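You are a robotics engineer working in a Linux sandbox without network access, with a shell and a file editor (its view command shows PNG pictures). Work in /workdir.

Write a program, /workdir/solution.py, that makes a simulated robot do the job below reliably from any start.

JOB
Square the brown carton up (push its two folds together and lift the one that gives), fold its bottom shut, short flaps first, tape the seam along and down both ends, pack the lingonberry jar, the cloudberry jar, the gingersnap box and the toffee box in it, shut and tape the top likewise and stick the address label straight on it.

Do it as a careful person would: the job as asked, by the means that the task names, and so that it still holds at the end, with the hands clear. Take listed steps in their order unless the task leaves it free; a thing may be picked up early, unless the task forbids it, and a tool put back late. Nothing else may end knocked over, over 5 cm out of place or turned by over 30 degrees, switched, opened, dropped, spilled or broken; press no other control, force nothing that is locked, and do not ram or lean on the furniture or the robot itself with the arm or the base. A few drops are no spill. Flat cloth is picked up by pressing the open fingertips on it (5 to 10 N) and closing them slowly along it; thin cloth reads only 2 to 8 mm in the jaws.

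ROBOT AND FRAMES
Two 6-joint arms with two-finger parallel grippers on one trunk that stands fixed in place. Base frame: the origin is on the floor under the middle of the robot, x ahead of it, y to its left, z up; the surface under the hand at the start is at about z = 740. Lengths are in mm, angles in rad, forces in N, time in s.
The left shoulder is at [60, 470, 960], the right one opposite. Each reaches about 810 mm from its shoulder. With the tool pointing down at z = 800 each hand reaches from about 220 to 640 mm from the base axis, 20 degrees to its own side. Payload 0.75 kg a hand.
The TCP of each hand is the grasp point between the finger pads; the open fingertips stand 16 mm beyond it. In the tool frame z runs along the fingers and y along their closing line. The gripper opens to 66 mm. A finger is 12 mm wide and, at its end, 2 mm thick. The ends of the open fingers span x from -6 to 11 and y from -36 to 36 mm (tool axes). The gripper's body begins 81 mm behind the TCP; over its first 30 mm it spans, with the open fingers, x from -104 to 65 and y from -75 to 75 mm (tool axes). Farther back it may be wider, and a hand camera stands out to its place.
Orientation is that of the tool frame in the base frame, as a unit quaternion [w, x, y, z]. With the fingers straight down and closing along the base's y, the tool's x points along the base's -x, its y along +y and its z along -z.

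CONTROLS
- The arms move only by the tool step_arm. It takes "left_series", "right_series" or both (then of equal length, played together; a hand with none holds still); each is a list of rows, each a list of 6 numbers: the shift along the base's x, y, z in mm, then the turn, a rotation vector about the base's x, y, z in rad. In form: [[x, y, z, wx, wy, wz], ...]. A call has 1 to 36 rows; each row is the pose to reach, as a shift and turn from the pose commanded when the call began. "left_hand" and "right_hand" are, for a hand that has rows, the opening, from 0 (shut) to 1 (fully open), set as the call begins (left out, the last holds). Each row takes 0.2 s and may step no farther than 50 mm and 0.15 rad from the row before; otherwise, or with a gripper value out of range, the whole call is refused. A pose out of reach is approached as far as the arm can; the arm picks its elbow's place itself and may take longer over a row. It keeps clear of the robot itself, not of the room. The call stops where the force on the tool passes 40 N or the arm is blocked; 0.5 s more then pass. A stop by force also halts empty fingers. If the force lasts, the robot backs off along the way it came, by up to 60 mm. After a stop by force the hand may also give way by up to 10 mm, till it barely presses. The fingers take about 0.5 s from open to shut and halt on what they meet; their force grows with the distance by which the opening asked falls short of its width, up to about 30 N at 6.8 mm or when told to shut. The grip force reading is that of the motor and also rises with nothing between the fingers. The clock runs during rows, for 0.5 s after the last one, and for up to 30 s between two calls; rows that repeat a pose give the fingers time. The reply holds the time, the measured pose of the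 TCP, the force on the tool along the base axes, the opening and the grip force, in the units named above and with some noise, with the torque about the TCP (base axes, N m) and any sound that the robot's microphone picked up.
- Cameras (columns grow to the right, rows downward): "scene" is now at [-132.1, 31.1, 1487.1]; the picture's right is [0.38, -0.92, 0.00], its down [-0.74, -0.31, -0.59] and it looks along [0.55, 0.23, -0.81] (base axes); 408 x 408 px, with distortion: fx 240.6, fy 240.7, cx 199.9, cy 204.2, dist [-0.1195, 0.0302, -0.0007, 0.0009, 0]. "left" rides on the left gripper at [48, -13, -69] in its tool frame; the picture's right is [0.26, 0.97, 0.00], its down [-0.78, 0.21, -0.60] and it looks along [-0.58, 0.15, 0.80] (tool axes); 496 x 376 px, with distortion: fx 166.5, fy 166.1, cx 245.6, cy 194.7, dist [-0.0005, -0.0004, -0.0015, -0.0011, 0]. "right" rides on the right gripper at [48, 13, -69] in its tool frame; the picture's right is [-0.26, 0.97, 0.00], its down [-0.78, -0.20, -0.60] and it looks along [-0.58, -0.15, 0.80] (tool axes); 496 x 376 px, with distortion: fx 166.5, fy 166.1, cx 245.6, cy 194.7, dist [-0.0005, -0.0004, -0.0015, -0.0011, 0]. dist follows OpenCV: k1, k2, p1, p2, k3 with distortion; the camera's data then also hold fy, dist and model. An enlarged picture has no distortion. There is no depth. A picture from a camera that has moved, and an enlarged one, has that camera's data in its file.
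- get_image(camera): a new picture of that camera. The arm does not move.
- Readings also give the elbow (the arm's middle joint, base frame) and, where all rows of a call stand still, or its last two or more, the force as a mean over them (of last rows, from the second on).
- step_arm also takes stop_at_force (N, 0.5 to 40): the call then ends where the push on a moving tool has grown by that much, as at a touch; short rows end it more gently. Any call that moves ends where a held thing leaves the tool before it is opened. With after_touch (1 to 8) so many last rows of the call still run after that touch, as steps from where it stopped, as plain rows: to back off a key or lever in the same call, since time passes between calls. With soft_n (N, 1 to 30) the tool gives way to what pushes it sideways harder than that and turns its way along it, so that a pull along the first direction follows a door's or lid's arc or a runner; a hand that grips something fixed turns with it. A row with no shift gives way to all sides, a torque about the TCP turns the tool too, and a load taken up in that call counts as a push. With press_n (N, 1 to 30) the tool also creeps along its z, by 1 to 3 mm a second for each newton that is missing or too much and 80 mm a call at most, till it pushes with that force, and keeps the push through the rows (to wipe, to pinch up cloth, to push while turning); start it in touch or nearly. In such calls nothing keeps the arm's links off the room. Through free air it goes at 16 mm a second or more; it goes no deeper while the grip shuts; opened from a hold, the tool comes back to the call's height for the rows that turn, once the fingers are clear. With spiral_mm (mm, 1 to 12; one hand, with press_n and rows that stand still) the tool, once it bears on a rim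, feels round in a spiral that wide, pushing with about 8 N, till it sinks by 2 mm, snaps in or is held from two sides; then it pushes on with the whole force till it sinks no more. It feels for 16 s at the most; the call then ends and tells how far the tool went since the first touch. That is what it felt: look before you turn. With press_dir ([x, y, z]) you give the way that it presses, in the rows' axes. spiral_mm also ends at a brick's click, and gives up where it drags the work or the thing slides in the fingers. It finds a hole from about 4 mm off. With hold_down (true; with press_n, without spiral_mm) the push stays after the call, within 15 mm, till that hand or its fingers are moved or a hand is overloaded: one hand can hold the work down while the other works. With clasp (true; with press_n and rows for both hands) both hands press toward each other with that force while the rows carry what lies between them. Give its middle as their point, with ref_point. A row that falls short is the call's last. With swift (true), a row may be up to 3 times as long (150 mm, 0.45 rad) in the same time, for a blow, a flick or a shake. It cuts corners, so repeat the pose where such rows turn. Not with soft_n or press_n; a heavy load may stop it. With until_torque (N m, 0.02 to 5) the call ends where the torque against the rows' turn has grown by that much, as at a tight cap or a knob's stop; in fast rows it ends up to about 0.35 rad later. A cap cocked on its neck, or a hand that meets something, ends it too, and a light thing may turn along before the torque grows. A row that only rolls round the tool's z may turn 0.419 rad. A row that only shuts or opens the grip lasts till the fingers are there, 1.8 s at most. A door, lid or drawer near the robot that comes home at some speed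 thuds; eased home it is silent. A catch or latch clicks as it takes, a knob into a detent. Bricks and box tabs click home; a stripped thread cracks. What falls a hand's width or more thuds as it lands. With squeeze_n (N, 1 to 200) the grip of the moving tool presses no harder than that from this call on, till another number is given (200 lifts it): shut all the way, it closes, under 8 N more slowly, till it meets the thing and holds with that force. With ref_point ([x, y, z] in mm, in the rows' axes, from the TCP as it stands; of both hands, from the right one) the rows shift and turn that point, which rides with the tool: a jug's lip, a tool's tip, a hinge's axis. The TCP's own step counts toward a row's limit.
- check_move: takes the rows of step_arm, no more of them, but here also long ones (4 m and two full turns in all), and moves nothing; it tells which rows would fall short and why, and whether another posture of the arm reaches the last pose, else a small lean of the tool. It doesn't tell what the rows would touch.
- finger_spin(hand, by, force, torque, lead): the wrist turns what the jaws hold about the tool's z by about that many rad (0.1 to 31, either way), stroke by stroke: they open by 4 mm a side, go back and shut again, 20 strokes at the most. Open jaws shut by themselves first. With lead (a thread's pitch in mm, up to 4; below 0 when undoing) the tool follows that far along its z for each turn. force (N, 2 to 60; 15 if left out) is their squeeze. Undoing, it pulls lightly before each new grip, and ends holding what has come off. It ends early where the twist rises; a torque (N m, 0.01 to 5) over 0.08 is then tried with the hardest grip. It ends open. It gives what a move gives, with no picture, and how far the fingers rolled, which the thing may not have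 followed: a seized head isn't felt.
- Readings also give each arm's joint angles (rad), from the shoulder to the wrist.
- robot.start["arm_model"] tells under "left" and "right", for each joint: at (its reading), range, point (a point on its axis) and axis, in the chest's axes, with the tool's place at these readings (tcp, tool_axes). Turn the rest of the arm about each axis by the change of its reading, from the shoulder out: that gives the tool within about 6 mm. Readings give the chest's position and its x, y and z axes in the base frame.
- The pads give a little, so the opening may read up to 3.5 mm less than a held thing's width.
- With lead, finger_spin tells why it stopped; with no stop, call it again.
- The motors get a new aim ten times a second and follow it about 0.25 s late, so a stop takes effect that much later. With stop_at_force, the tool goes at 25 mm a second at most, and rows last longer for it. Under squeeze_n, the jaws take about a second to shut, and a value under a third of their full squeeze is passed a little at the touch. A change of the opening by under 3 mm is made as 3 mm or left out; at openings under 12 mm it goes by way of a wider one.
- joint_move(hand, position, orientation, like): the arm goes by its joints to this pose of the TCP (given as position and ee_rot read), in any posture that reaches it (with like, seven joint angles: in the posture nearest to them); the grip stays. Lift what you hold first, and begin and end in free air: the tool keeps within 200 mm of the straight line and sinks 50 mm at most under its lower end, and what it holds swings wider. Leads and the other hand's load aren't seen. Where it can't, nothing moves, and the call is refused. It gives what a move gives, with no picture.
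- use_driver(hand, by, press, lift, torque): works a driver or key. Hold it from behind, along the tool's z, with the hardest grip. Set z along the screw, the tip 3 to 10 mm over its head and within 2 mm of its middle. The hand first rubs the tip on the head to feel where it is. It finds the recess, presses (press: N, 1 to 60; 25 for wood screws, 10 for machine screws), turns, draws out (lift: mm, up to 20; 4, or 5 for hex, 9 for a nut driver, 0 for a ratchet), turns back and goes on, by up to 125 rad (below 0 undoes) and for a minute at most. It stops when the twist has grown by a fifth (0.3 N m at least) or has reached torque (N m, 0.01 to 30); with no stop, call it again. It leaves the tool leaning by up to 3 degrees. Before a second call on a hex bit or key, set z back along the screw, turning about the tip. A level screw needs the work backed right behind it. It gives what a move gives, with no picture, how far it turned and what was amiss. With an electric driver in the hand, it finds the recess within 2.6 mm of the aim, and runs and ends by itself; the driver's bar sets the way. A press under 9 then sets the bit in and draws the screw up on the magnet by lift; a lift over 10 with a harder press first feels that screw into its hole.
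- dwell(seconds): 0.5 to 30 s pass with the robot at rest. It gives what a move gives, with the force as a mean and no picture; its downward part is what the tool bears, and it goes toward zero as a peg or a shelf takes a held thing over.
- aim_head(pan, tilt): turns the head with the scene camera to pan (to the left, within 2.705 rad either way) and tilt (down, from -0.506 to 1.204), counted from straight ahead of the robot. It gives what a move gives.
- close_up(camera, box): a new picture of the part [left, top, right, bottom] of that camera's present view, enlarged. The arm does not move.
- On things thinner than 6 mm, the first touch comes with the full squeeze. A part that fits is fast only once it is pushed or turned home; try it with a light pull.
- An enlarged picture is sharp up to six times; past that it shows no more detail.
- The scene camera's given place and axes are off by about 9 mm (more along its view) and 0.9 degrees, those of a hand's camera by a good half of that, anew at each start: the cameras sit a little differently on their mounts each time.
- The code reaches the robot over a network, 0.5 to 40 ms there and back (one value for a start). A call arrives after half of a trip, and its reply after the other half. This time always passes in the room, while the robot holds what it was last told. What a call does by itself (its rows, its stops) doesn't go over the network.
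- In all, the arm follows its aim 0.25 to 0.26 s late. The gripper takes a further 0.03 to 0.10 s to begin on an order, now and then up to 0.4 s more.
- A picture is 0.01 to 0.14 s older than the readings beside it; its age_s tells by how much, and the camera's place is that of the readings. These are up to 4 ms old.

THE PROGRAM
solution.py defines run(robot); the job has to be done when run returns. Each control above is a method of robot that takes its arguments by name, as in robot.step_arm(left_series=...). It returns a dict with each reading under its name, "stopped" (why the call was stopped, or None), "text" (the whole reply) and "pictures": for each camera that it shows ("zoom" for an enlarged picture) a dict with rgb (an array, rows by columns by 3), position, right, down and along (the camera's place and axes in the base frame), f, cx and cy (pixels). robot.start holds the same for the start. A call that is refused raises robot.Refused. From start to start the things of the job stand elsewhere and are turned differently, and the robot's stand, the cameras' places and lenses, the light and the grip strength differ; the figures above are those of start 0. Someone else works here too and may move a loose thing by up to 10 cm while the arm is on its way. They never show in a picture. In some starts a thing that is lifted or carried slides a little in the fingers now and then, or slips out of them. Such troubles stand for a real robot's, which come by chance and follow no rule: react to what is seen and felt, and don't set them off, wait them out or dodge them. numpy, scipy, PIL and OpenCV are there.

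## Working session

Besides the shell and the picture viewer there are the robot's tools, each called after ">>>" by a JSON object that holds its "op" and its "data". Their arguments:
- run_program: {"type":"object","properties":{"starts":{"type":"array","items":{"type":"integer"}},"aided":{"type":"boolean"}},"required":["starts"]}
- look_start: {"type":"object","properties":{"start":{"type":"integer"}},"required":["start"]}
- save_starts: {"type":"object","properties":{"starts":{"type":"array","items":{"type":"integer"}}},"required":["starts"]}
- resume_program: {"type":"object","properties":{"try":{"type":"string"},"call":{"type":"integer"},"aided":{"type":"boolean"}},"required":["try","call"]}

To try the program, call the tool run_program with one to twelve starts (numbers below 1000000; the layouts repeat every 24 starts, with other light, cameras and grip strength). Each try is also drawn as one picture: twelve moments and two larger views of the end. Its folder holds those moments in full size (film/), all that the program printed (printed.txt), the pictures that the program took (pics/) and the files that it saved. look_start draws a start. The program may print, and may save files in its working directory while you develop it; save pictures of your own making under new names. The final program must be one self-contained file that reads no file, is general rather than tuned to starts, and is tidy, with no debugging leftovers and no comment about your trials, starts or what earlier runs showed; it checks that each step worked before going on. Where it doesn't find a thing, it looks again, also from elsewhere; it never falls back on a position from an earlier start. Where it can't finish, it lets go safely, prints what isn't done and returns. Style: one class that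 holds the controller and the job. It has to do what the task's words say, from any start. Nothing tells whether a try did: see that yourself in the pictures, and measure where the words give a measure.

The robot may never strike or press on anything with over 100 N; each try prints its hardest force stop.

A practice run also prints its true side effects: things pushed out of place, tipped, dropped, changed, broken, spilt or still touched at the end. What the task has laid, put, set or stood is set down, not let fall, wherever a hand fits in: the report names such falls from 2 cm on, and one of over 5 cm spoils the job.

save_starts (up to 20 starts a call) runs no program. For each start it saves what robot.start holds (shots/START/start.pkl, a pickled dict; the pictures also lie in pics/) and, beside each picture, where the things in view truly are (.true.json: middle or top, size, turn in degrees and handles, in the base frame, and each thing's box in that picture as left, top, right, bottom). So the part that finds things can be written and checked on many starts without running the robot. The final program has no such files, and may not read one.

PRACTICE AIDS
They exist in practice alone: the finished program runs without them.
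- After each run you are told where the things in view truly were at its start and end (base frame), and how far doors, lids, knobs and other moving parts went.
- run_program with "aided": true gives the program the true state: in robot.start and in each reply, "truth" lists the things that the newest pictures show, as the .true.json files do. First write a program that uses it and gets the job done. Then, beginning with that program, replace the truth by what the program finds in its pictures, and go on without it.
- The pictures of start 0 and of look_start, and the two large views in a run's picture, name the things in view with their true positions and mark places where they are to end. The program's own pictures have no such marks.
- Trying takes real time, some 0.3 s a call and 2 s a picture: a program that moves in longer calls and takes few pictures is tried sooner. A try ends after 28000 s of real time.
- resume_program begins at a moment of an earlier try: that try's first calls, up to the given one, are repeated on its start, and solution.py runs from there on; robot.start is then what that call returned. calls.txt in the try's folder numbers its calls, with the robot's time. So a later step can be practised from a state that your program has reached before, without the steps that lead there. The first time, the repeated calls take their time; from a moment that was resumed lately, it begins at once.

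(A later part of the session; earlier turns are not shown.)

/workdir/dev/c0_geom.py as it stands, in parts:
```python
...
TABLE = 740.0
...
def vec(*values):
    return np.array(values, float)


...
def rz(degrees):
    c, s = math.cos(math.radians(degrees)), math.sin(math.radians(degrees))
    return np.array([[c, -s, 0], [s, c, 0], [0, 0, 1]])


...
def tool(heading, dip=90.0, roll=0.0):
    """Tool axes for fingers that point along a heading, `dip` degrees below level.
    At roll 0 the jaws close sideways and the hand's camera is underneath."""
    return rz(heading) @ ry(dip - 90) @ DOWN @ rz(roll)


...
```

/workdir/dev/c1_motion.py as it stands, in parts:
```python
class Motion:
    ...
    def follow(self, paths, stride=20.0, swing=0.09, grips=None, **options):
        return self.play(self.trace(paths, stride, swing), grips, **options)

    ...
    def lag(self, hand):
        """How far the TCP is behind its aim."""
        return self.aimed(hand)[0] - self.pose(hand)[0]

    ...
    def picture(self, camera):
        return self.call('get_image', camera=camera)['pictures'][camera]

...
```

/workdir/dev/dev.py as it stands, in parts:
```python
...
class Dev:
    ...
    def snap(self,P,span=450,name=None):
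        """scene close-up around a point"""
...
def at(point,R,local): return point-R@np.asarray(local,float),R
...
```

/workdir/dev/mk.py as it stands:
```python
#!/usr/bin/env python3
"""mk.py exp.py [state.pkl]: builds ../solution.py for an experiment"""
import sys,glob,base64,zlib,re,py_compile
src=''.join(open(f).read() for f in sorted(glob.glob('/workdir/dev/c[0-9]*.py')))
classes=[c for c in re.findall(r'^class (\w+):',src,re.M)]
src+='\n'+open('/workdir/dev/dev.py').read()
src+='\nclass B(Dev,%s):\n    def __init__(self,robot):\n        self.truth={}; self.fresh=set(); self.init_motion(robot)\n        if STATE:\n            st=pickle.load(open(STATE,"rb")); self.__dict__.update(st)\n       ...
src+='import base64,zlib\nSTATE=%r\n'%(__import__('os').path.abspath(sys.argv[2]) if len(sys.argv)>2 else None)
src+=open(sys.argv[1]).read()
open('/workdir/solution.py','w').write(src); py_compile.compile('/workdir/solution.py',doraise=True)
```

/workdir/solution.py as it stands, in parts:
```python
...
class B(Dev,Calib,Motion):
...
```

>>> {"op": "resume_program", "data": {"try": "016_start8", "call": 9, "aided": true}}

```text
start 8: the program ran to its end; ended at 86 s after 32 calls; force stops 0; side effects: none; picture: runs/021_start8/film.png
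truly, at the start (base frame, mm): brown carton middle [442.0, -133.0, 742.0], turned -89.0 degrees; lingonberry jar middle [321.0, 153.0, 781.0], turned 87.0 degrees; brown carton inside top [398.0, -134.0, 813.0], turned -89.0 degrees; cloudberry jar middle [327.0, 263.0, 781.0], turned 87.0 degrees; gingersnap box middle [408.0, 148.0, 768.0], turned 87.0 degrees; toffee box middle [414.0, 258.0, 765.0], turned 87.0 degrees; address label middle [518.0, 76.0, 815.0], turned -84.0 degrees; preserve board middle [366.0, 206.0, 744.0], turned 87.0 degrees; label feeder middle [544.0, 79.0, 777.0], turned -84.0 degrees; brown carton left bottom flap middle [360.0, -105.0, 748.0], turned to 0.0 degrees (shut 90.0, open 0.0); brown carton front bottom flap middle [356.0, -135.0, 742.0], turned to 0.0 degrees (shut 90.0, open 0.0); brown carton back bottom flap middle [359.0, -275.0, 751.0], turned to 0.0 degrees (shut 90.0, open 0.0); brown carton left wall middle [442.0, -103.0, 748.0], turned to 2.0 degrees (shut 90.0, open 0.0); brown carton back wall middle [445.0, -273.0, 751.0], turned to 178.0 degrees (shut 90.0, open 0.0); brown carton left top flap middle [524.0, -102.0, 748.0], turned to 0.0 degrees (shut 90.0, open 0.0); brown carton front top flap middle [529.0, -132.0, 742.0], turned to 0.0 degrees (shut 90.0, open 0.0)
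truly, at the end (base frame, mm): brown carton middle [392.0, -166.0, 742.0], turned -89.0 degrees; lingonberry jar middle [321.0, 153.0, 781.0], turned 87.0 degrees; brown carton inside top [347.0, -167.0, 813.0], turned -89.0 degrees; cloudberry jar middle [327.0, 263.0, 781.0], turned 87.0 degrees; gingersnap box middle [408.0, 148.0, 768.0], turned 87.0 degrees; toffee box middle [414.0, 258.0, 765.0], turned 87.0 degrees; address label middle [518.0, 76.0, 815.0], turned -84.0 degrees; brown carton left wall middle [391.0, -128.0, 777.0], turned to 26.5 degrees (shut 90.0, open 0.0); brown carton left top flap middle [473.0, -126.0, 777.0], turned to 0.0 degrees (shut 90.0, open 0.0); brown carton left bottom flap middle [308.0, -130.0, 777.0], turned to 0.0 degrees (shut 90.0, open 0.0); brown carton back wall middle [395.0, -291.0, 808.0], turned to 153.5 degrees (shut 90.0, open 0.0); brown carton right wall middle [395.0, -330.0, 773.0], turned to 26.5 degrees (shut 90.0, open 0.0); brown carton front top flap middle [478.0, -164.0, 742.0], turned to 0.1 degrees (shut 90.0, open 0.0); brown carton front bottom flap middle [305.0, -168.0, 742.0], turned to 0.1 degrees (shut 90.0, open 0.0); brown carton right bottom flap middle [313.0, -331.0, 773.0], turned to 0.0 degrees (shut 90.0, open 0.0); brown carton back bottom flap middle [308.0, -293.0, 808.0], turned to 0.0 degrees (shut 90.0, open 0.0)
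truly, parts that move: brown carton left bottom flap turns from 90 (shut) to 0 (open) degrees: 0 at the start, 0 to 0 on the way, 0 at the end; brown carton front bottom flap turns from 90 (shut) to 0 (open) degrees: 0 at the start, 0 to 0.1 on the way, 0.1 at the end; brown carton back bottom flap turns from 90 (shut) to 0 (open) degrees: 0 at the start, 0 to 0 on the way, 0 at the end; brown carton left wall turns from 90 (shut) to 0 (open) degrees: 2 at the start, 2 to 77.9 on the way, 26.5 at the end; brown carton back wall turns from 90 (shut) to 0 (open) degrees: 178 at the start, 102.1 to 178 on the way, 153.5 at the end; brown carton left top flap turns from 90 (shut) to 0 (open) degrees: 0 at the start, 0 to 0 on the way, 0 at the end; brown carton front top flap turns from 90 (shut) to 0 (open) degrees: 0 at the start, 0 to 0.1 on the way, 0.1 at the end; brown carton back top flap turns from 90 (shut) to 0 (open) degrees: 0 at the start, 0 to 0 on the way, 0 at the end
13  l p [392.7 -56.9 759.5] lag [-1.6 -1.3 -0.3] rot [ 0.   0.2 -0.2] F [-11.  16.   6.] w 65.9 0.0
13  r p [ 407.  -426.4  760.2] lag [-3.   1.5 -1.5] rot [ 0.1  0.4 -0.2] F [ 6. -2.  1.] w 65.9 0.0
16 18 t 8.2 1 lag [-5.7 -3.8 -0.1] [-2.1 11.2  2.7]
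18 80 t 77.9 2 lag [-5.  -3.   0.7] [-1.1  4.  -1.8]
saved t80 at call 18
20 rel t 26.2 0 lag [-5.1 -2.8  0.5] [-0.  -0.9  2.1]
22 up t 26.4 0 lag [-4.7 -2.7  0.3] [0.9 0.8 3.4]
24 rel t 26.4 0 lag [-4.7 -2.7  0.3] [-1.   0.   1.1]
26 up t 26.5 0 lag [-4.5 -3.   1.5] [0.1 1.3 2.8]
28 held t 26.5 0 lag [-4.1 -2.9  1.4] [-4.  -0.9 -2.1]
30 rel t 26.5 0 lag [-4.1 -2.9  1.4] [-1.   0.3  1.6]
32 up t 26.5 0 lag [-4.1 -2.9  1.4] [0.6 1.5 1.4]
35 rel t 26.5 0 lag [-4.1 -2.9  1.4] [-0.1  0.2  1.8]
37 up t 26.5 0 lag [-4.1 -2.9  1.4] [0.1 1.2 1.8]
40 rel t 26.5 0 lag [-4.1 -2.9  1.4] [-0.3 -0.9  0.7]
saved rel at call 41
```

```bash
cd /workdir/dev; cp ../runs/021_start8/t80.pkl t80.pkl; cat > e12.py <<'E'
def run(robot):
    b=B(robot); O=vec(395,-168,TABLE); yaw=-88; W=lambda x,y,z:O+rz(yaw)@vec(x,y,z)
    cs=lambda t:(math.cos(math.radians(t)),math.sin(math.radians(t)))
    Rr=lambda x,z:at(W(x,0,z),tool(yaw+180,55),(-6,0,16))
    C=lambda t,i:Rr(100+140*cs(t)[0]-i,4+140*cs(t)[1])
    def ang(tag):
        b.picture('scene'); print(b.n,tag,'t',b.truth['left wall']['now'],b.truth['carton']['tilt'],'lag',b.lag('left'),b.lag('right'),np.round(b.reading['right_ft_force']))
    for t in (88,94,100,106,112):
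        ok=b.follow({'right':[C(t,3)]},stride=6); ang(t)
        if not ok: break
    b.snap(W(0,0,50),520,'t105')
    for u in np.arange(t-10,10,-10):
        b.follow({'right':[C(u,2)]},stride=8); ang(u)
    b.snap(W(0,0,50),520,'rel')
E
python3 mk.py e12.py t80.pkl && python3 mock.py 8 | tail -3
```

```text
mock ok, 19 s
```

>>> {"op": "resume_program", "data": {"try": "021_start8", "call": 18, "aided": true}}

```text
start 8: the program ran to its end; ended at 48 s after 32 calls; force stops 0; side effects: none; picture: runs/022_start8/film.png
truly, at the start (base frame, mm): brown carton middle [442.0, -133.0, 742.0], turned -89.0 degrees; lingonberry jar middle [321.0, 153.0, 781.0], turned 87.0 degrees; brown carton inside top [398.0, -134.0, 813.0], turned -89.0 degrees; cloudberry jar middle [327.0, 263.0, 781.0], turned 87.0 degrees; gingersnap box middle [408.0, 148.0, 768.0], turned 87.0 degrees; toffee box middle [414.0, 258.0, 765.0], turned 87.0 degrees; address label middle [518.0, 76.0, 815.0], turned -84.0 degrees; preserve board middle [366.0, 206.0, 744.0], turned 87.0 degrees; label feeder middle [544.0, 79.0, 777.0], turned -84.0 degrees; brown carton left bottom flap middle [360.0, -105.0, 748.0], turned to 0.0 degrees (shut 90.0, open 0.0); brown carton front bottom flap middle [356.0, -135.0, 742.0], turned to 0.0 degrees (shut 90.0, open 0.0); brown carton back bottom flap middle [359.0, -275.0, 751.0], turned to 0.0 degrees (shut 90.0, open 0.0); brown carton left wall middle [442.0, -103.0, 748.0], turned to 2.0 degrees (shut 90.0, open 0.0); brown carton back wall middle [445.0, -273.0, 751.0], turned to 178.0 degrees (shut 90.0, open 0.0); brown carton left top flap middle [524.0, -102.0, 748.0], turned to 0.0 degrees (shut 90.0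, open 0.0); brown carton front top flap middle [529.0, -132.0, 742.0], turned to 0.0 degrees (shut 90.0, open 0.0)
truly, at the end (base frame, mm): brown carton middle [393.0, -167.0, 742.0], turned -89.0 degrees; lingonberry jar middle [321.0, 153.0, 781.0], turned 87.0 degrees; cloudberry jar middle [327.0, 263.0, 781.0], turned 87.0 degrees; gingersnap box middle [408.0, 148.0, 768.0], turned 87.0 degrees; toffee box middle [414.0, 258.0, 765.0], turned 87.0 degrees; address label middle [518.0, 76.0, 815.0], turned -84.0 degrees; brown carton left wall middle [391.0, -104.0, 803.0], turned to 56.6 degrees (shut 90.0, open 0.0); brown carton left top flap middle [474.0, -102.0, 803.0], turned to 0.0 degrees (shut 90.0, open 0.0); brown carton left bottom flap middle [309.0, -106.0, 803.0], turned to 0.0 degrees (shut 90.0, open 0.0); brown carton right wall middle [397.0, -307.0, 801.0], turned to 56.6 degrees (shut 90.0, open 0.0); brown carton right bottom flap middle [314.0, -309.0, 801.0], turned to 0.0 degrees (shut 90.0, open 0.0); blue tape gun middle [425.0, -547.0, 769.0], turned -11.0 degrees; brown carton right top flap middle [479.0, -305.0, 801.0], turned to -0.0 degrees (shut 90.0, open 0.0); brown carton front top flap middle [479.0, -165.0, 742.0], turned to 0.1 degrees (shut 90.0, open 0.0); brown carton front bottom flap middle [307.0, -170.0, 742.0], turned to 0.1 degrees (shut 90.0, open 0.0); brown carton back wall middle [395.0, -244.0, 862.0], turned to 123.4 degrees (shut 90.0, open 0.0)
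truly, parts that move: brown carton left bottom flap turns from 90 (shut) to 0 (open) degrees: 0 at the start, 0 to 0 on the way, 0 at the end; brown carton front bottom flap turns from 90 (shut) to 0 (open) degrees: 0 at the start, 0 to 0.1 on the way, 0.1 at the end; brown carton back bottom flap turns from 90 (shut) to 0 (open) degrees: 0 at the start, 0 to 0 on the way, 0 at the end; brown carton left wall turns from 90 (shut) to 0 (open) degrees: 2 at the start, 2 to 114.5 on the way, 56.6 at the end; brown carton back wall turns from 90 (shut) to 0 (open) degrees: 178 at the start, 65.5 to 178 on the way, 123.4 at the end; brown carton left top flap turns from 90 (shut) to 0 (open) degrees: 0 at the start, 0 to 0 on the way, 0 at the end; brown carton front top flap turns from 90 (shut) to 0 (open) degrees: 0 at the start, 0 to 0.1 on the way, 0.1 at the end; brown carton back top flap turns from 90 (shut) to 0 (open) degrees: 0 at the start, 0 to 0 on the way, 0 at the end
20 88 t 87.6 2 lag [-4.8 -3.   0.8] [-2.   1.2 -4.9] [-12.  -7.   7.]
22 94 t 94.6 2 lag [-4.9 -2.9  0.7] [-2.1 -0.5 -5.1] [-10.  -5.  10.]
24 100 t 101.4 2 lag [-5.1 -2.8  0.5] [-1.6 -2.2 -5.7] [-10.  -4.   8.]
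26 106 t 107.7 3 lag [-5.1 -2.8  0.5] [-1.1 -2.6 -5.9] [-10.  -3.   9.]
28 112 t 114.5 2 lag [-4.7 -2.7  0.3] [-1.3 -1.8 -4.9] [-10.  -4.   9.]
31 102 t 103.2 0 lag [-4.7 -2.7  0.3] [-0.6  0.7  3.2] [13.  4. -6.]
33 92 t 92.1 0 lag [-5.8 -3.4  0.3] [-0.5  0.9  3.1] [12.  3. -3.]
35 82 t 81.4 0 lag [-5.8 -3.4  0.3] [-0.2  0.4  3.2] [12.  2. -4.]
37 72 t 71.4 0 lag [-5.8 -3.4  0.3] [-1.1  0.6  0.9] [3. 2. 4.]
39 62 t 61.2 0 lag [-5.8 -3.4  0.3] [-0.4  0.3  1.2] [2. 1. 4.]
41 52 t 56.6 0 lag [-5.8 -3.4  0.3] [-0.1  0.8  1.2] [2. 1. 3.]
43 42 t 56.6 0 lag [-5.4 -3.2  0.1] [-0.4  0.4  1.1] [3. 1. 5.]
45 32 t 56.6 0 lag [-5.4 -3.2  0.1] [ 1.3 -0.4  1.9] [-3.  1.  4.]
47 22 t 56.6 0 lag [-5.4 -3.2  0.1] [ 1.2 -0.7  1.1] [-9.  3.  4.]
49 12 t 56.6 0 lag [-5.4 -3.2  0.1] [ 0.1 -0.1  0.7] [-9.  2.  4.]
```

```bash
cd /workdir; ls; ls dev; wc -l dev/*.py; ls runs | tail -5
```

```text
__pycache__
dev
pics
runs
shots
solution.py
start0
007_start20.pkl
007_start8.pkl
a.txt
b.txt
c0_geom.py
c1_motion.py
c2_cal.py
cal.py
cal8.pkl
dev.py
drag16.pkl
e1.py
e10.py
e11.py
e12.py
e2.py
e3.py
e4.py
e5.py
e7.py
e8.py
e9.py
fit.py
fr.py
grip13.pkl
lay.py
lib.py
mk.py
mk.sh
mock.py
mont.py
t80.pkl
tools.py
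vert13.pkl
xv.py
  156 dev/c0_geom.py
  189 dev/c1_motion.py
  132 dev/c2_cal.py
   60 dev/cal.py
   55 dev/dev.py
   28 dev/e1.py
   25 dev/e10.py
   28 dev/e11.py
   14 dev/e12.py
   28 dev/e2.py
   22 dev/e3.py
   16 dev/e4.py
   27 dev/e5.py
   26 dev/e7.py
   19 dev/e8.py
   33 dev/e9.py
   52 dev/fit.py
   17 dev/fr.py
   26 dev/lay.py
  116 dev/lib.py
   10 dev/mk.py
   47 dev/mock.py
   22 dev/mont.py
   15 dev/tools.py
   50 dev/xv.py
 1213 total
018_start8
019_start8
020_start8
021_start8
022_start8
```

```bash
cd /workdir/dev; cat c0_geom.py c1_motion.py
```

```text
import math

import cv2
import numpy as np
from scipy.optimize import least_squares
from scipy.spatial.transform import Rotation

HANDS = ('left', 'right')
TABLE = 740.0
UP = np.array([0.0, 0.0, 1.0])
DOWN = np.diag([-1.0, 1.0, -1.0])
FLANGE = np.array([[0.0, 0.0, 1.0], [0.0, 1.0, 0.0], [-1.0, 0.0, 0.0]])
JOINT_RANGE = np.array([[-3.054, 3.054], [-1.815, 1.221], [0.035, 3.106],
                        [-3.054, 3.054], [-1.832, 2.199], [-3.054, 3.054]])
TIP = 16.0                                  # fingertips beyond the TCP


class Failed(Exception):
    """A step of the job can't be done."""


def vec(*values):
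    return np.array(values, float)


def unit(v):
    return np.asarray(v, float) / np.linalg.norm(v)


def turn(rotvec):
    return cv2.Rodrigues(np.asarray(rotvec, float))[0]


def turn_of(matrix):
    return Rotation.from_matrix(matrix).as_rotvec()


def rx(degrees):
    c, s = math.cos(math.radians(degrees)), math.sin(math.radians(degrees))
    return np.array([[1, 0, 0], [0, c, -s], [0, s, c]])


def ry(degrees):
    c, s = math.cos(math.radians(degrees)), math.sin(math.radians(degrees))
    return np.array([[c, 0, s], [0, 1, 0], [-s, 0, c]])


def rz(degrees):
    c, s = math.cos(math.radians(degrees)), math.sin(math.radians(degrees))
    return np.array([[c, -s, 0], [s, c, 0], [0, 0, 1]])


def wrap(degrees, period=360.0):
    return (degrees + period / 2) % period - period / 2


def tool(heading, dip=90.0, roll=0.0):
    """Tool axes for fingers that point along a heading, `dip` degrees below level.
    At roll 0 the jaws close sideways and the hand's camera is underneath."""
    return rz(heading) @ ry(dip - 90) @ DOWN @ rz(roll)


def arm_frames(hand, q):
    """Shoulder, elbow, wrist, the six joint axes and the tool's axes."""
    side = -1 if hand == 'left' else 1
    a = np.degrees(q)
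    shoulder = vec(60, -470 * side, 960)
    upper = rz(side * a[0]) @ ry(a[1])
    fore = upper @ ry(a[2] - 90)
    rolled = fore @ rx(side * a[3])
    axes = rolled @ ry(a[4]) @ rx(side * a[5]) @ FLANGE
    elbow = shoulder + upper @ vec(60, 0, 300)
    joints = np.array([side * UP, upper[:, 1], upper[:, 1], side * fore[:, 0], rolled[:, 1], side * axes[:, 2]])
    return shoulder, elbow, elbow + 300 * fore[:, 0], joints, axes


def forward(hand, q):
    _, _, wrist, _, axes = arm_frames(hand, q)
    return wrist + 200 * axes[:, 2], axes


def inverse(hand, position, axes, near=None, margin=0.07):
    """Joint angles for a tool pose, nearest to `near`; None where it is out of reach."""
    side = -1 if hand == 'left' else 1
    w = np.asarray(position) - 200 * axes[:, 2] - vec(60, -470 * side, 960)
    upper, crank, span = math.hypot(60, 300), math.atan2(60, 300), np.linalg.norm(w)
    if not 100 < span < upper + 294:
        return None
    yaw = math.atan2(w[1], w[0])
    q2 = math.atan2(math.hypot(w[0], w[1]), w[2]) - crank - math.acos((upper**2 + span**2 - 9e4) / (2 * upper * span))
    q3 = math.pi + crank - math.acos((upper**2 + 9e4 - span**2) / (600 * upper))
    m = (rz(math.degrees(yaw)) @ ry(math.degrees(q2 + q3) - 90)).T @ axes @ FLANGE.T
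    found = []
    for sign in (1, -1) if near is not None else (1,):
        q = vec(side * yaw, q2, q3, side * math.atan2(sign * m[1, 0], -sign * m[2, 0]),
                sign * math.acos(np.clip(m[0, 0], -1, 1)), side * math.atan2(sign * m[0, 1], sign * m[0, 2]))
        if (q > JOINT_RANGE[:, 0] + margin).all() and (q < JOINT_RANGE[:, 1] - margin).all():
            found.append(q)
    if not found:
        return None
    return found[0] if near is None else min(found, key=lambda q: np.abs(q - near).sum())


def joint_loads(hand, q, mass=None, centre=None):
    """Gravity's torque on each joint (N m): of the arm itself, or of a mass at `centre` (tool axes)."""
    shoulder, elbow, wrist, joints, axes = arm_frames(hand, q)
    pivots = (shoulder, shoulder, elbow, wrist, wrist, wrist)
    if mass is None:
        masses = ((0.8, shoulder + 0.7 * (elbow - shoulder), 1), (0.75, elbow + 0.6 * (wrist - elbow), 2),
                  (0.72, wrist + axes @ vec(-8, 0, 90), 5))
    else:
        masses = ((mass, wrist + axes @ (vec(0, 0, 200) + centre), 5),)
    return np.array([sum(m * 0.00981 * (joints[j][1] * (at - pivots[j])[0] - joints[j][0] * (at - pivots[j])[1])
                         for m, at, link in masses if link >= j) for j in range(6)])


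def project(view, points):
    p = np.atleast_2d(points) - view['position']
    depth = np.maximum(p @ view['along'], 1e-3)
    x, y = p @ view['right'] / depth, p @ view['down'] / depth
    if 'dist' in view:
        k1, k2, p1, p2, k3 = view['dist']
        r2 = np.minimum(x * x + y * y, 4.0)
        gain = 1 + r2 * (k1 + r2 * (k2 + r2 * k3))
        x, y = (x * gain + 2 * p1 * x * y + p2 * (r2 + 2 * x * x),
                y * gain + p1 * (r2 + 2 * y * y) + 2 * p2 * x * y)
    return np.column_stack([view['f'] * x + view['cx'], view.get('fy', view['f']) * y + view['cy']])


def rays(view, pixels):
    pixels = np.atleast_2d(np.asarray(pixels, float))
    n = (pixels - (view['cx'], view['cy'])) / (view['f'], view.get('fy', view['f']))
    if 'dist' in view:
        n = cv2.undistortPoints(n[:, None, :], np.eye(3), np.asarray(view['dist'], float))[:, 0, :]
    d = n[:, :1] * view['right'] + n[:, 1:] * view['down'] + view['along']
    return d / np.linalg.norm(d, axis=1, keepdims=True)


def on_level(view, pixels, z):
    d = rays(view, pixels)
    return view['position'] + d * ((z - view['position'][2]) / d[:, 2])[:, None]


def displaced(view, position, rotation):
    """The same picture, taken from `position` by the camera turned by `rotation`."""
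    return {**view, 'position': position, **{k: rotation @ view[k] for k in ('right', 'down', 'along')}}


def resample(view, origin, across, along, size):
    """The picture as it falls on a plane: pixel (u, v) shows origin + u * across + v * along."""
    u, v = np.meshgrid(np.arange(size[0]), np.arange(size[1]))
    points = origin + u.reshape(-1, 1) * across + v.reshape(-1, 1) * along
    pixels = np.clip(project(view, points), -50, 5000).astype(np.float32).reshape(size[1], size[0], 2)
    return cv2.remap(view['rgb'], pixels, None, cv2.INTER_LINEAR)


class Motion:
    SAG = vec(0, -3.3, -1.1, 0, 0, 0) / 1000              # rad for each N m of the arm's weight
    RUB = vec(2.2, 7.0, 7.5, 3.0, 3.0, 2.6) / 1000        # rad that a joint trails its command
    RUB_LOADED = vec(0, 1.5, 0, 0, 0, 0) / 1000           # and more for each N m

    def init_motion(self, robot):
        self.robot = robot
        self.reading = robot.start
        self.joint_error = {h: np.zeros(6) for h in HANDS}
        self.mount_error = {c: np.zeros(6) for c in HANDS + ('scene',)}
        self.aim, self.sent, self.slack, self.trim = {}, {}, {}, {}
        self.load = {h: None for h in HANDS}
        for hand in HANDS:
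            self.restart(hand)
            self.resync(hand)

    # ------------------------------------------------------------------ arms

    def call(self, name, **arguments):
        reply = getattr(self.robot, name)(**arguments)
        if 'left_position' in reply:
            self.reading = reply
        return reply

    def read_joints(self, hand):
        return np.delete(np.array(self.reading[hand + '_joint angles'], float), 2)

    def joints(self, hand):
        return self.read_joints(hand) + self.joint_error[hand]

    def pose(self, hand):
        return forward(hand, self.joints(hand))

    def aimed(self, hand):
        return forward(hand, self.aim[hand])

    def width(self, hand):
        return self.reading[hand + '_gripper_width']

    def restart(self, hand):
        """Take the arm's present pose as the commanded one."""
        self.aim[hand] = self.joints(hand)
        self.sent[hand] = self.read_joints(hand)
        self.slack[hand] = np.zeros(6)
        self.trim[hand] = np.zeros(6)

    def resync(self, hand):
        """In free air: reckon the commanded pose anew from the reading."""
        self.aim[hand] = self.joints(hand)
        self.trim[hand] = np.zeros(6)
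        self.sent[hand] = self.order(hand, self.aim[hand])

    def order(self, hand, q):
        """The joint command that brings the soft, rubbing joints to the true angles q."""
        self.slack[hand] = np.clip(self.slack[hand] + (q - self.aim[hand]) / 0.002, -1, 1)
        self.trim[hand] = self.trim[hand] * np.exp(-np.abs(q - self.aim[hand]) / 0.08)
        self.aim[hand] = q
        weight = joint_loads(hand, q)
        rubbing = self.slack[hand] * (self.RUB + self.RUB_LOADED * np.abs(weight))
        return q - self.joint_error[hand] + self.SAG * weight + rubbing + self.trim[hand]

    def send(self, orders, grips=None, **options):
        """Play lists of joint commands; says whether the arms went through without a stop."""
        hands = list(orders)
        last = {h: self.sent[h] for h in hands}
        rows = []
        for step in zip(*orders.values()):
            step = dict(zip(hands, step))
            parts = max(self.row_count(h, last[h], step[h], 46, 0.135) for h in hands)
            rows += [{h: last[h] + (step[h] - last[h]) * (k + 1) / parts for h in hands} for k in range(parts)]
            last = step
        while rows:
            series = {h: [] for h in hands}
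            begin = {h: forward(h, self.sent[h]) for h in hands}
            count = 0
            for row in rows[:36]:
                poses = {h: forward(h, row[h]) for h in hands}
                turns = {h: turn_of(poses[h][1] @ begin[h][1].T) for h in hands}
                if max(np.linalg.norm(t) for t in turns.values()) > 2.8:
                    break
                for h in hands:
                    series[h].append([float(v) for v in (*(poses[h][0] - begin[h][0]), *turns[h])])
                count += 1
            arguments = {h + '_series': series[h] for h in hands}
            arguments.update({h + '_hand': float(np.clip(w / 66.0, 0, 1)) for h, w in (grips or {}).items()})
            if self.call('step_arm', **arguments, **options)['stopped']:
                for h in hands:
                    self.restart(h)
                return False
            self.sent.update(rows[count - 1])
            rows = rows[count:]
        return True

    @staticmethod
    def row_count(hand, q0, q1, stride, swing):
        (p0, r0), (p1, r1) = forward(hand, q0), forward(hand, q1)
        return max(1, math.ceil(max(np.linalg.norm(p1 - p0) / stride, np.linalg.norm(turn_of(r1 @ r0.T)) / swing)))

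    def play(self, tracks, grips=None, rest=0, **options):
        """Play lists of true joint angles, one list a hand; the shorter list waits at its end."""
        length = max(len(t) for t in tracks.values()) + rest
        orders = {h: [self.order(h, t[min(i, len(t) - 1)]) for i in range(length)] for h, t in tracks.items()}
        return self.send(orders, grips, **options)

    def trace(self, paths, stride=20.0, swing=0.09, start=None):
        """Joint tracks along straight lines through poses (position, axes), the hands in step."""
        q = {h: (start or self.aim)[h] for h in paths}
        here = {h: forward(h, q[h]) for h in paths}
        tracks = {h: [] for h in paths}
        for i in range(max(len(p) for p in paths.values())):
            goal = {h: p[min(i, len(p) - 1)] for h, p in paths.items()}
            shift = {h: goal[h][0] - here[h][0] for h in paths}
            spin = {h: turn_of(goal[h][1] @ here[h][1].T) for h in paths}
            count = max(1, *(math.ceil(max(np.linalg.norm(shift[h]) / stride, np.linalg.norm(spin[h]) / swing) - 1e-6)
                             for h in paths))
            for h in paths:
                for k in range(1, count + 1):
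                    found = inverse(h, here[h][0] + shift[h] * k / count, turn(spin[h] * k / count) @ here[h][1], q[h])
                    if found is None or np.abs(found - q[h]).max() > 1.0:
                        raise Failed(f'the {h} hand cannot reach {np.round(goal[h][0])}')
                    q[h] = found
                    tracks[h].append(found)
            here = goal
        return tracks

    def follow(self, paths, stride=20.0, swing=0.09, grips=None, **options):
        return self.play(self.trace(paths, stride, swing), grips, **options)

    def move(self, hand, position, axes=None, grip=None, **options):
        axes = self.aimed(hand)[1] if axes is None else axes
        return self.follow({hand: [(position, axes)]}, grips=None if grip is None else {hand: grip}, **options)

    def shift(self, hand, by, **options):
        return self.move(hand, self.aimed(hand)[0] + by, **options)

    def grip(self, grips, rows=3, **options):
        return self.send({h: [self.sent[h]] * rows for h in grips}, grips, **options)

    def swing_to(self, goals, grips=None, pace=1.0):
        """Go to poses through free air, by the joints."""
        tracks = {}
        for hand, (position, axes) in goals.items():
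            q = inverse(hand, position, axes)
            if q is None:
                raise Failed(f'the {hand} hand cannot reach {np.round(position)}')
            way = [self.aim[hand] + (q - self.aim[hand]) * s for s in np.linspace(0, 1, 9)]
            count = sum(self.row_count(hand, a, b, 4.0 * pace, 0.012 * pace) for a, b in zip(way, way[1:])) // 10 + 2
            tracks[hand] = [way[0] + (q - way[0]) * (1 - (1 - s)**1.3) for s in np.linspace(0, 1, count + 1)[1:]]
        return self.play(tracks, grips)

    def lag(self, hand):
        """How far the TCP is behind its aim."""
        return self.aimed(hand)[0] - self.pose(hand)[0]

    def settle(self, *hands, within=1.0):
        """In free air: take out what is left between aim and reading."""
        for _ in range(3):
            off = [h for h in hands if np.linalg.norm(self.lag(h)) > within
                   or np.abs(self.aim[h] - self.joints(h)).max() > 0.012 * within]
            if not off:
                return
            orders = {}
            for h in off:
                miss = self.aim[h] - self.joints(h)
                moving = np.abs(miss) > 0.0012
                self.trim[h] = self.trim[h] + np.where(moving, miss, 0)
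                self.slack[h] = np.where(moving, np.sign(miss), self.slack[h])
                orders[h] = [self.order(h, self.aim[h])] * 2
            self.send(orders)

    # --------------------------------------------------------------- cameras

    def corrected(self, camera, picture, q=None, joint_error=None, mount=None):
        """A picture with its camera's true place."""
        mount = self.mount_error[camera] if mount is None else mount
        if camera == 'scene':
            axes = np.column_stack([picture['right'], picture['down'], picture['along']])
            return displaced(picture, picture['position'] + axes @ mount[:3], axes @ turn(mount[3:]) @ axes.T)
        q = self.read_joints(camera) if q is None else q
        joint_error = self.joint_error[camera] if joint_error is None else joint_error
        (p0, r0), (p1, r1) = forward(camera, q), forward(camera, q + joint_error)
        return displaced(picture, p1 + r1 @ (r0.T @ (picture['position'] - p0) + mount[:3]), r1 @ turn(mount[3:]) @ r0.T)

    def picture(self, camera):
        return self.call('get_image', camera=camera)['pictures'][camera]

    def enlarged(self, camera, box):
        return self.call('close_up', camera=camera, box=[int(round(v)) for v in box])['pictures']['zoom']
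```

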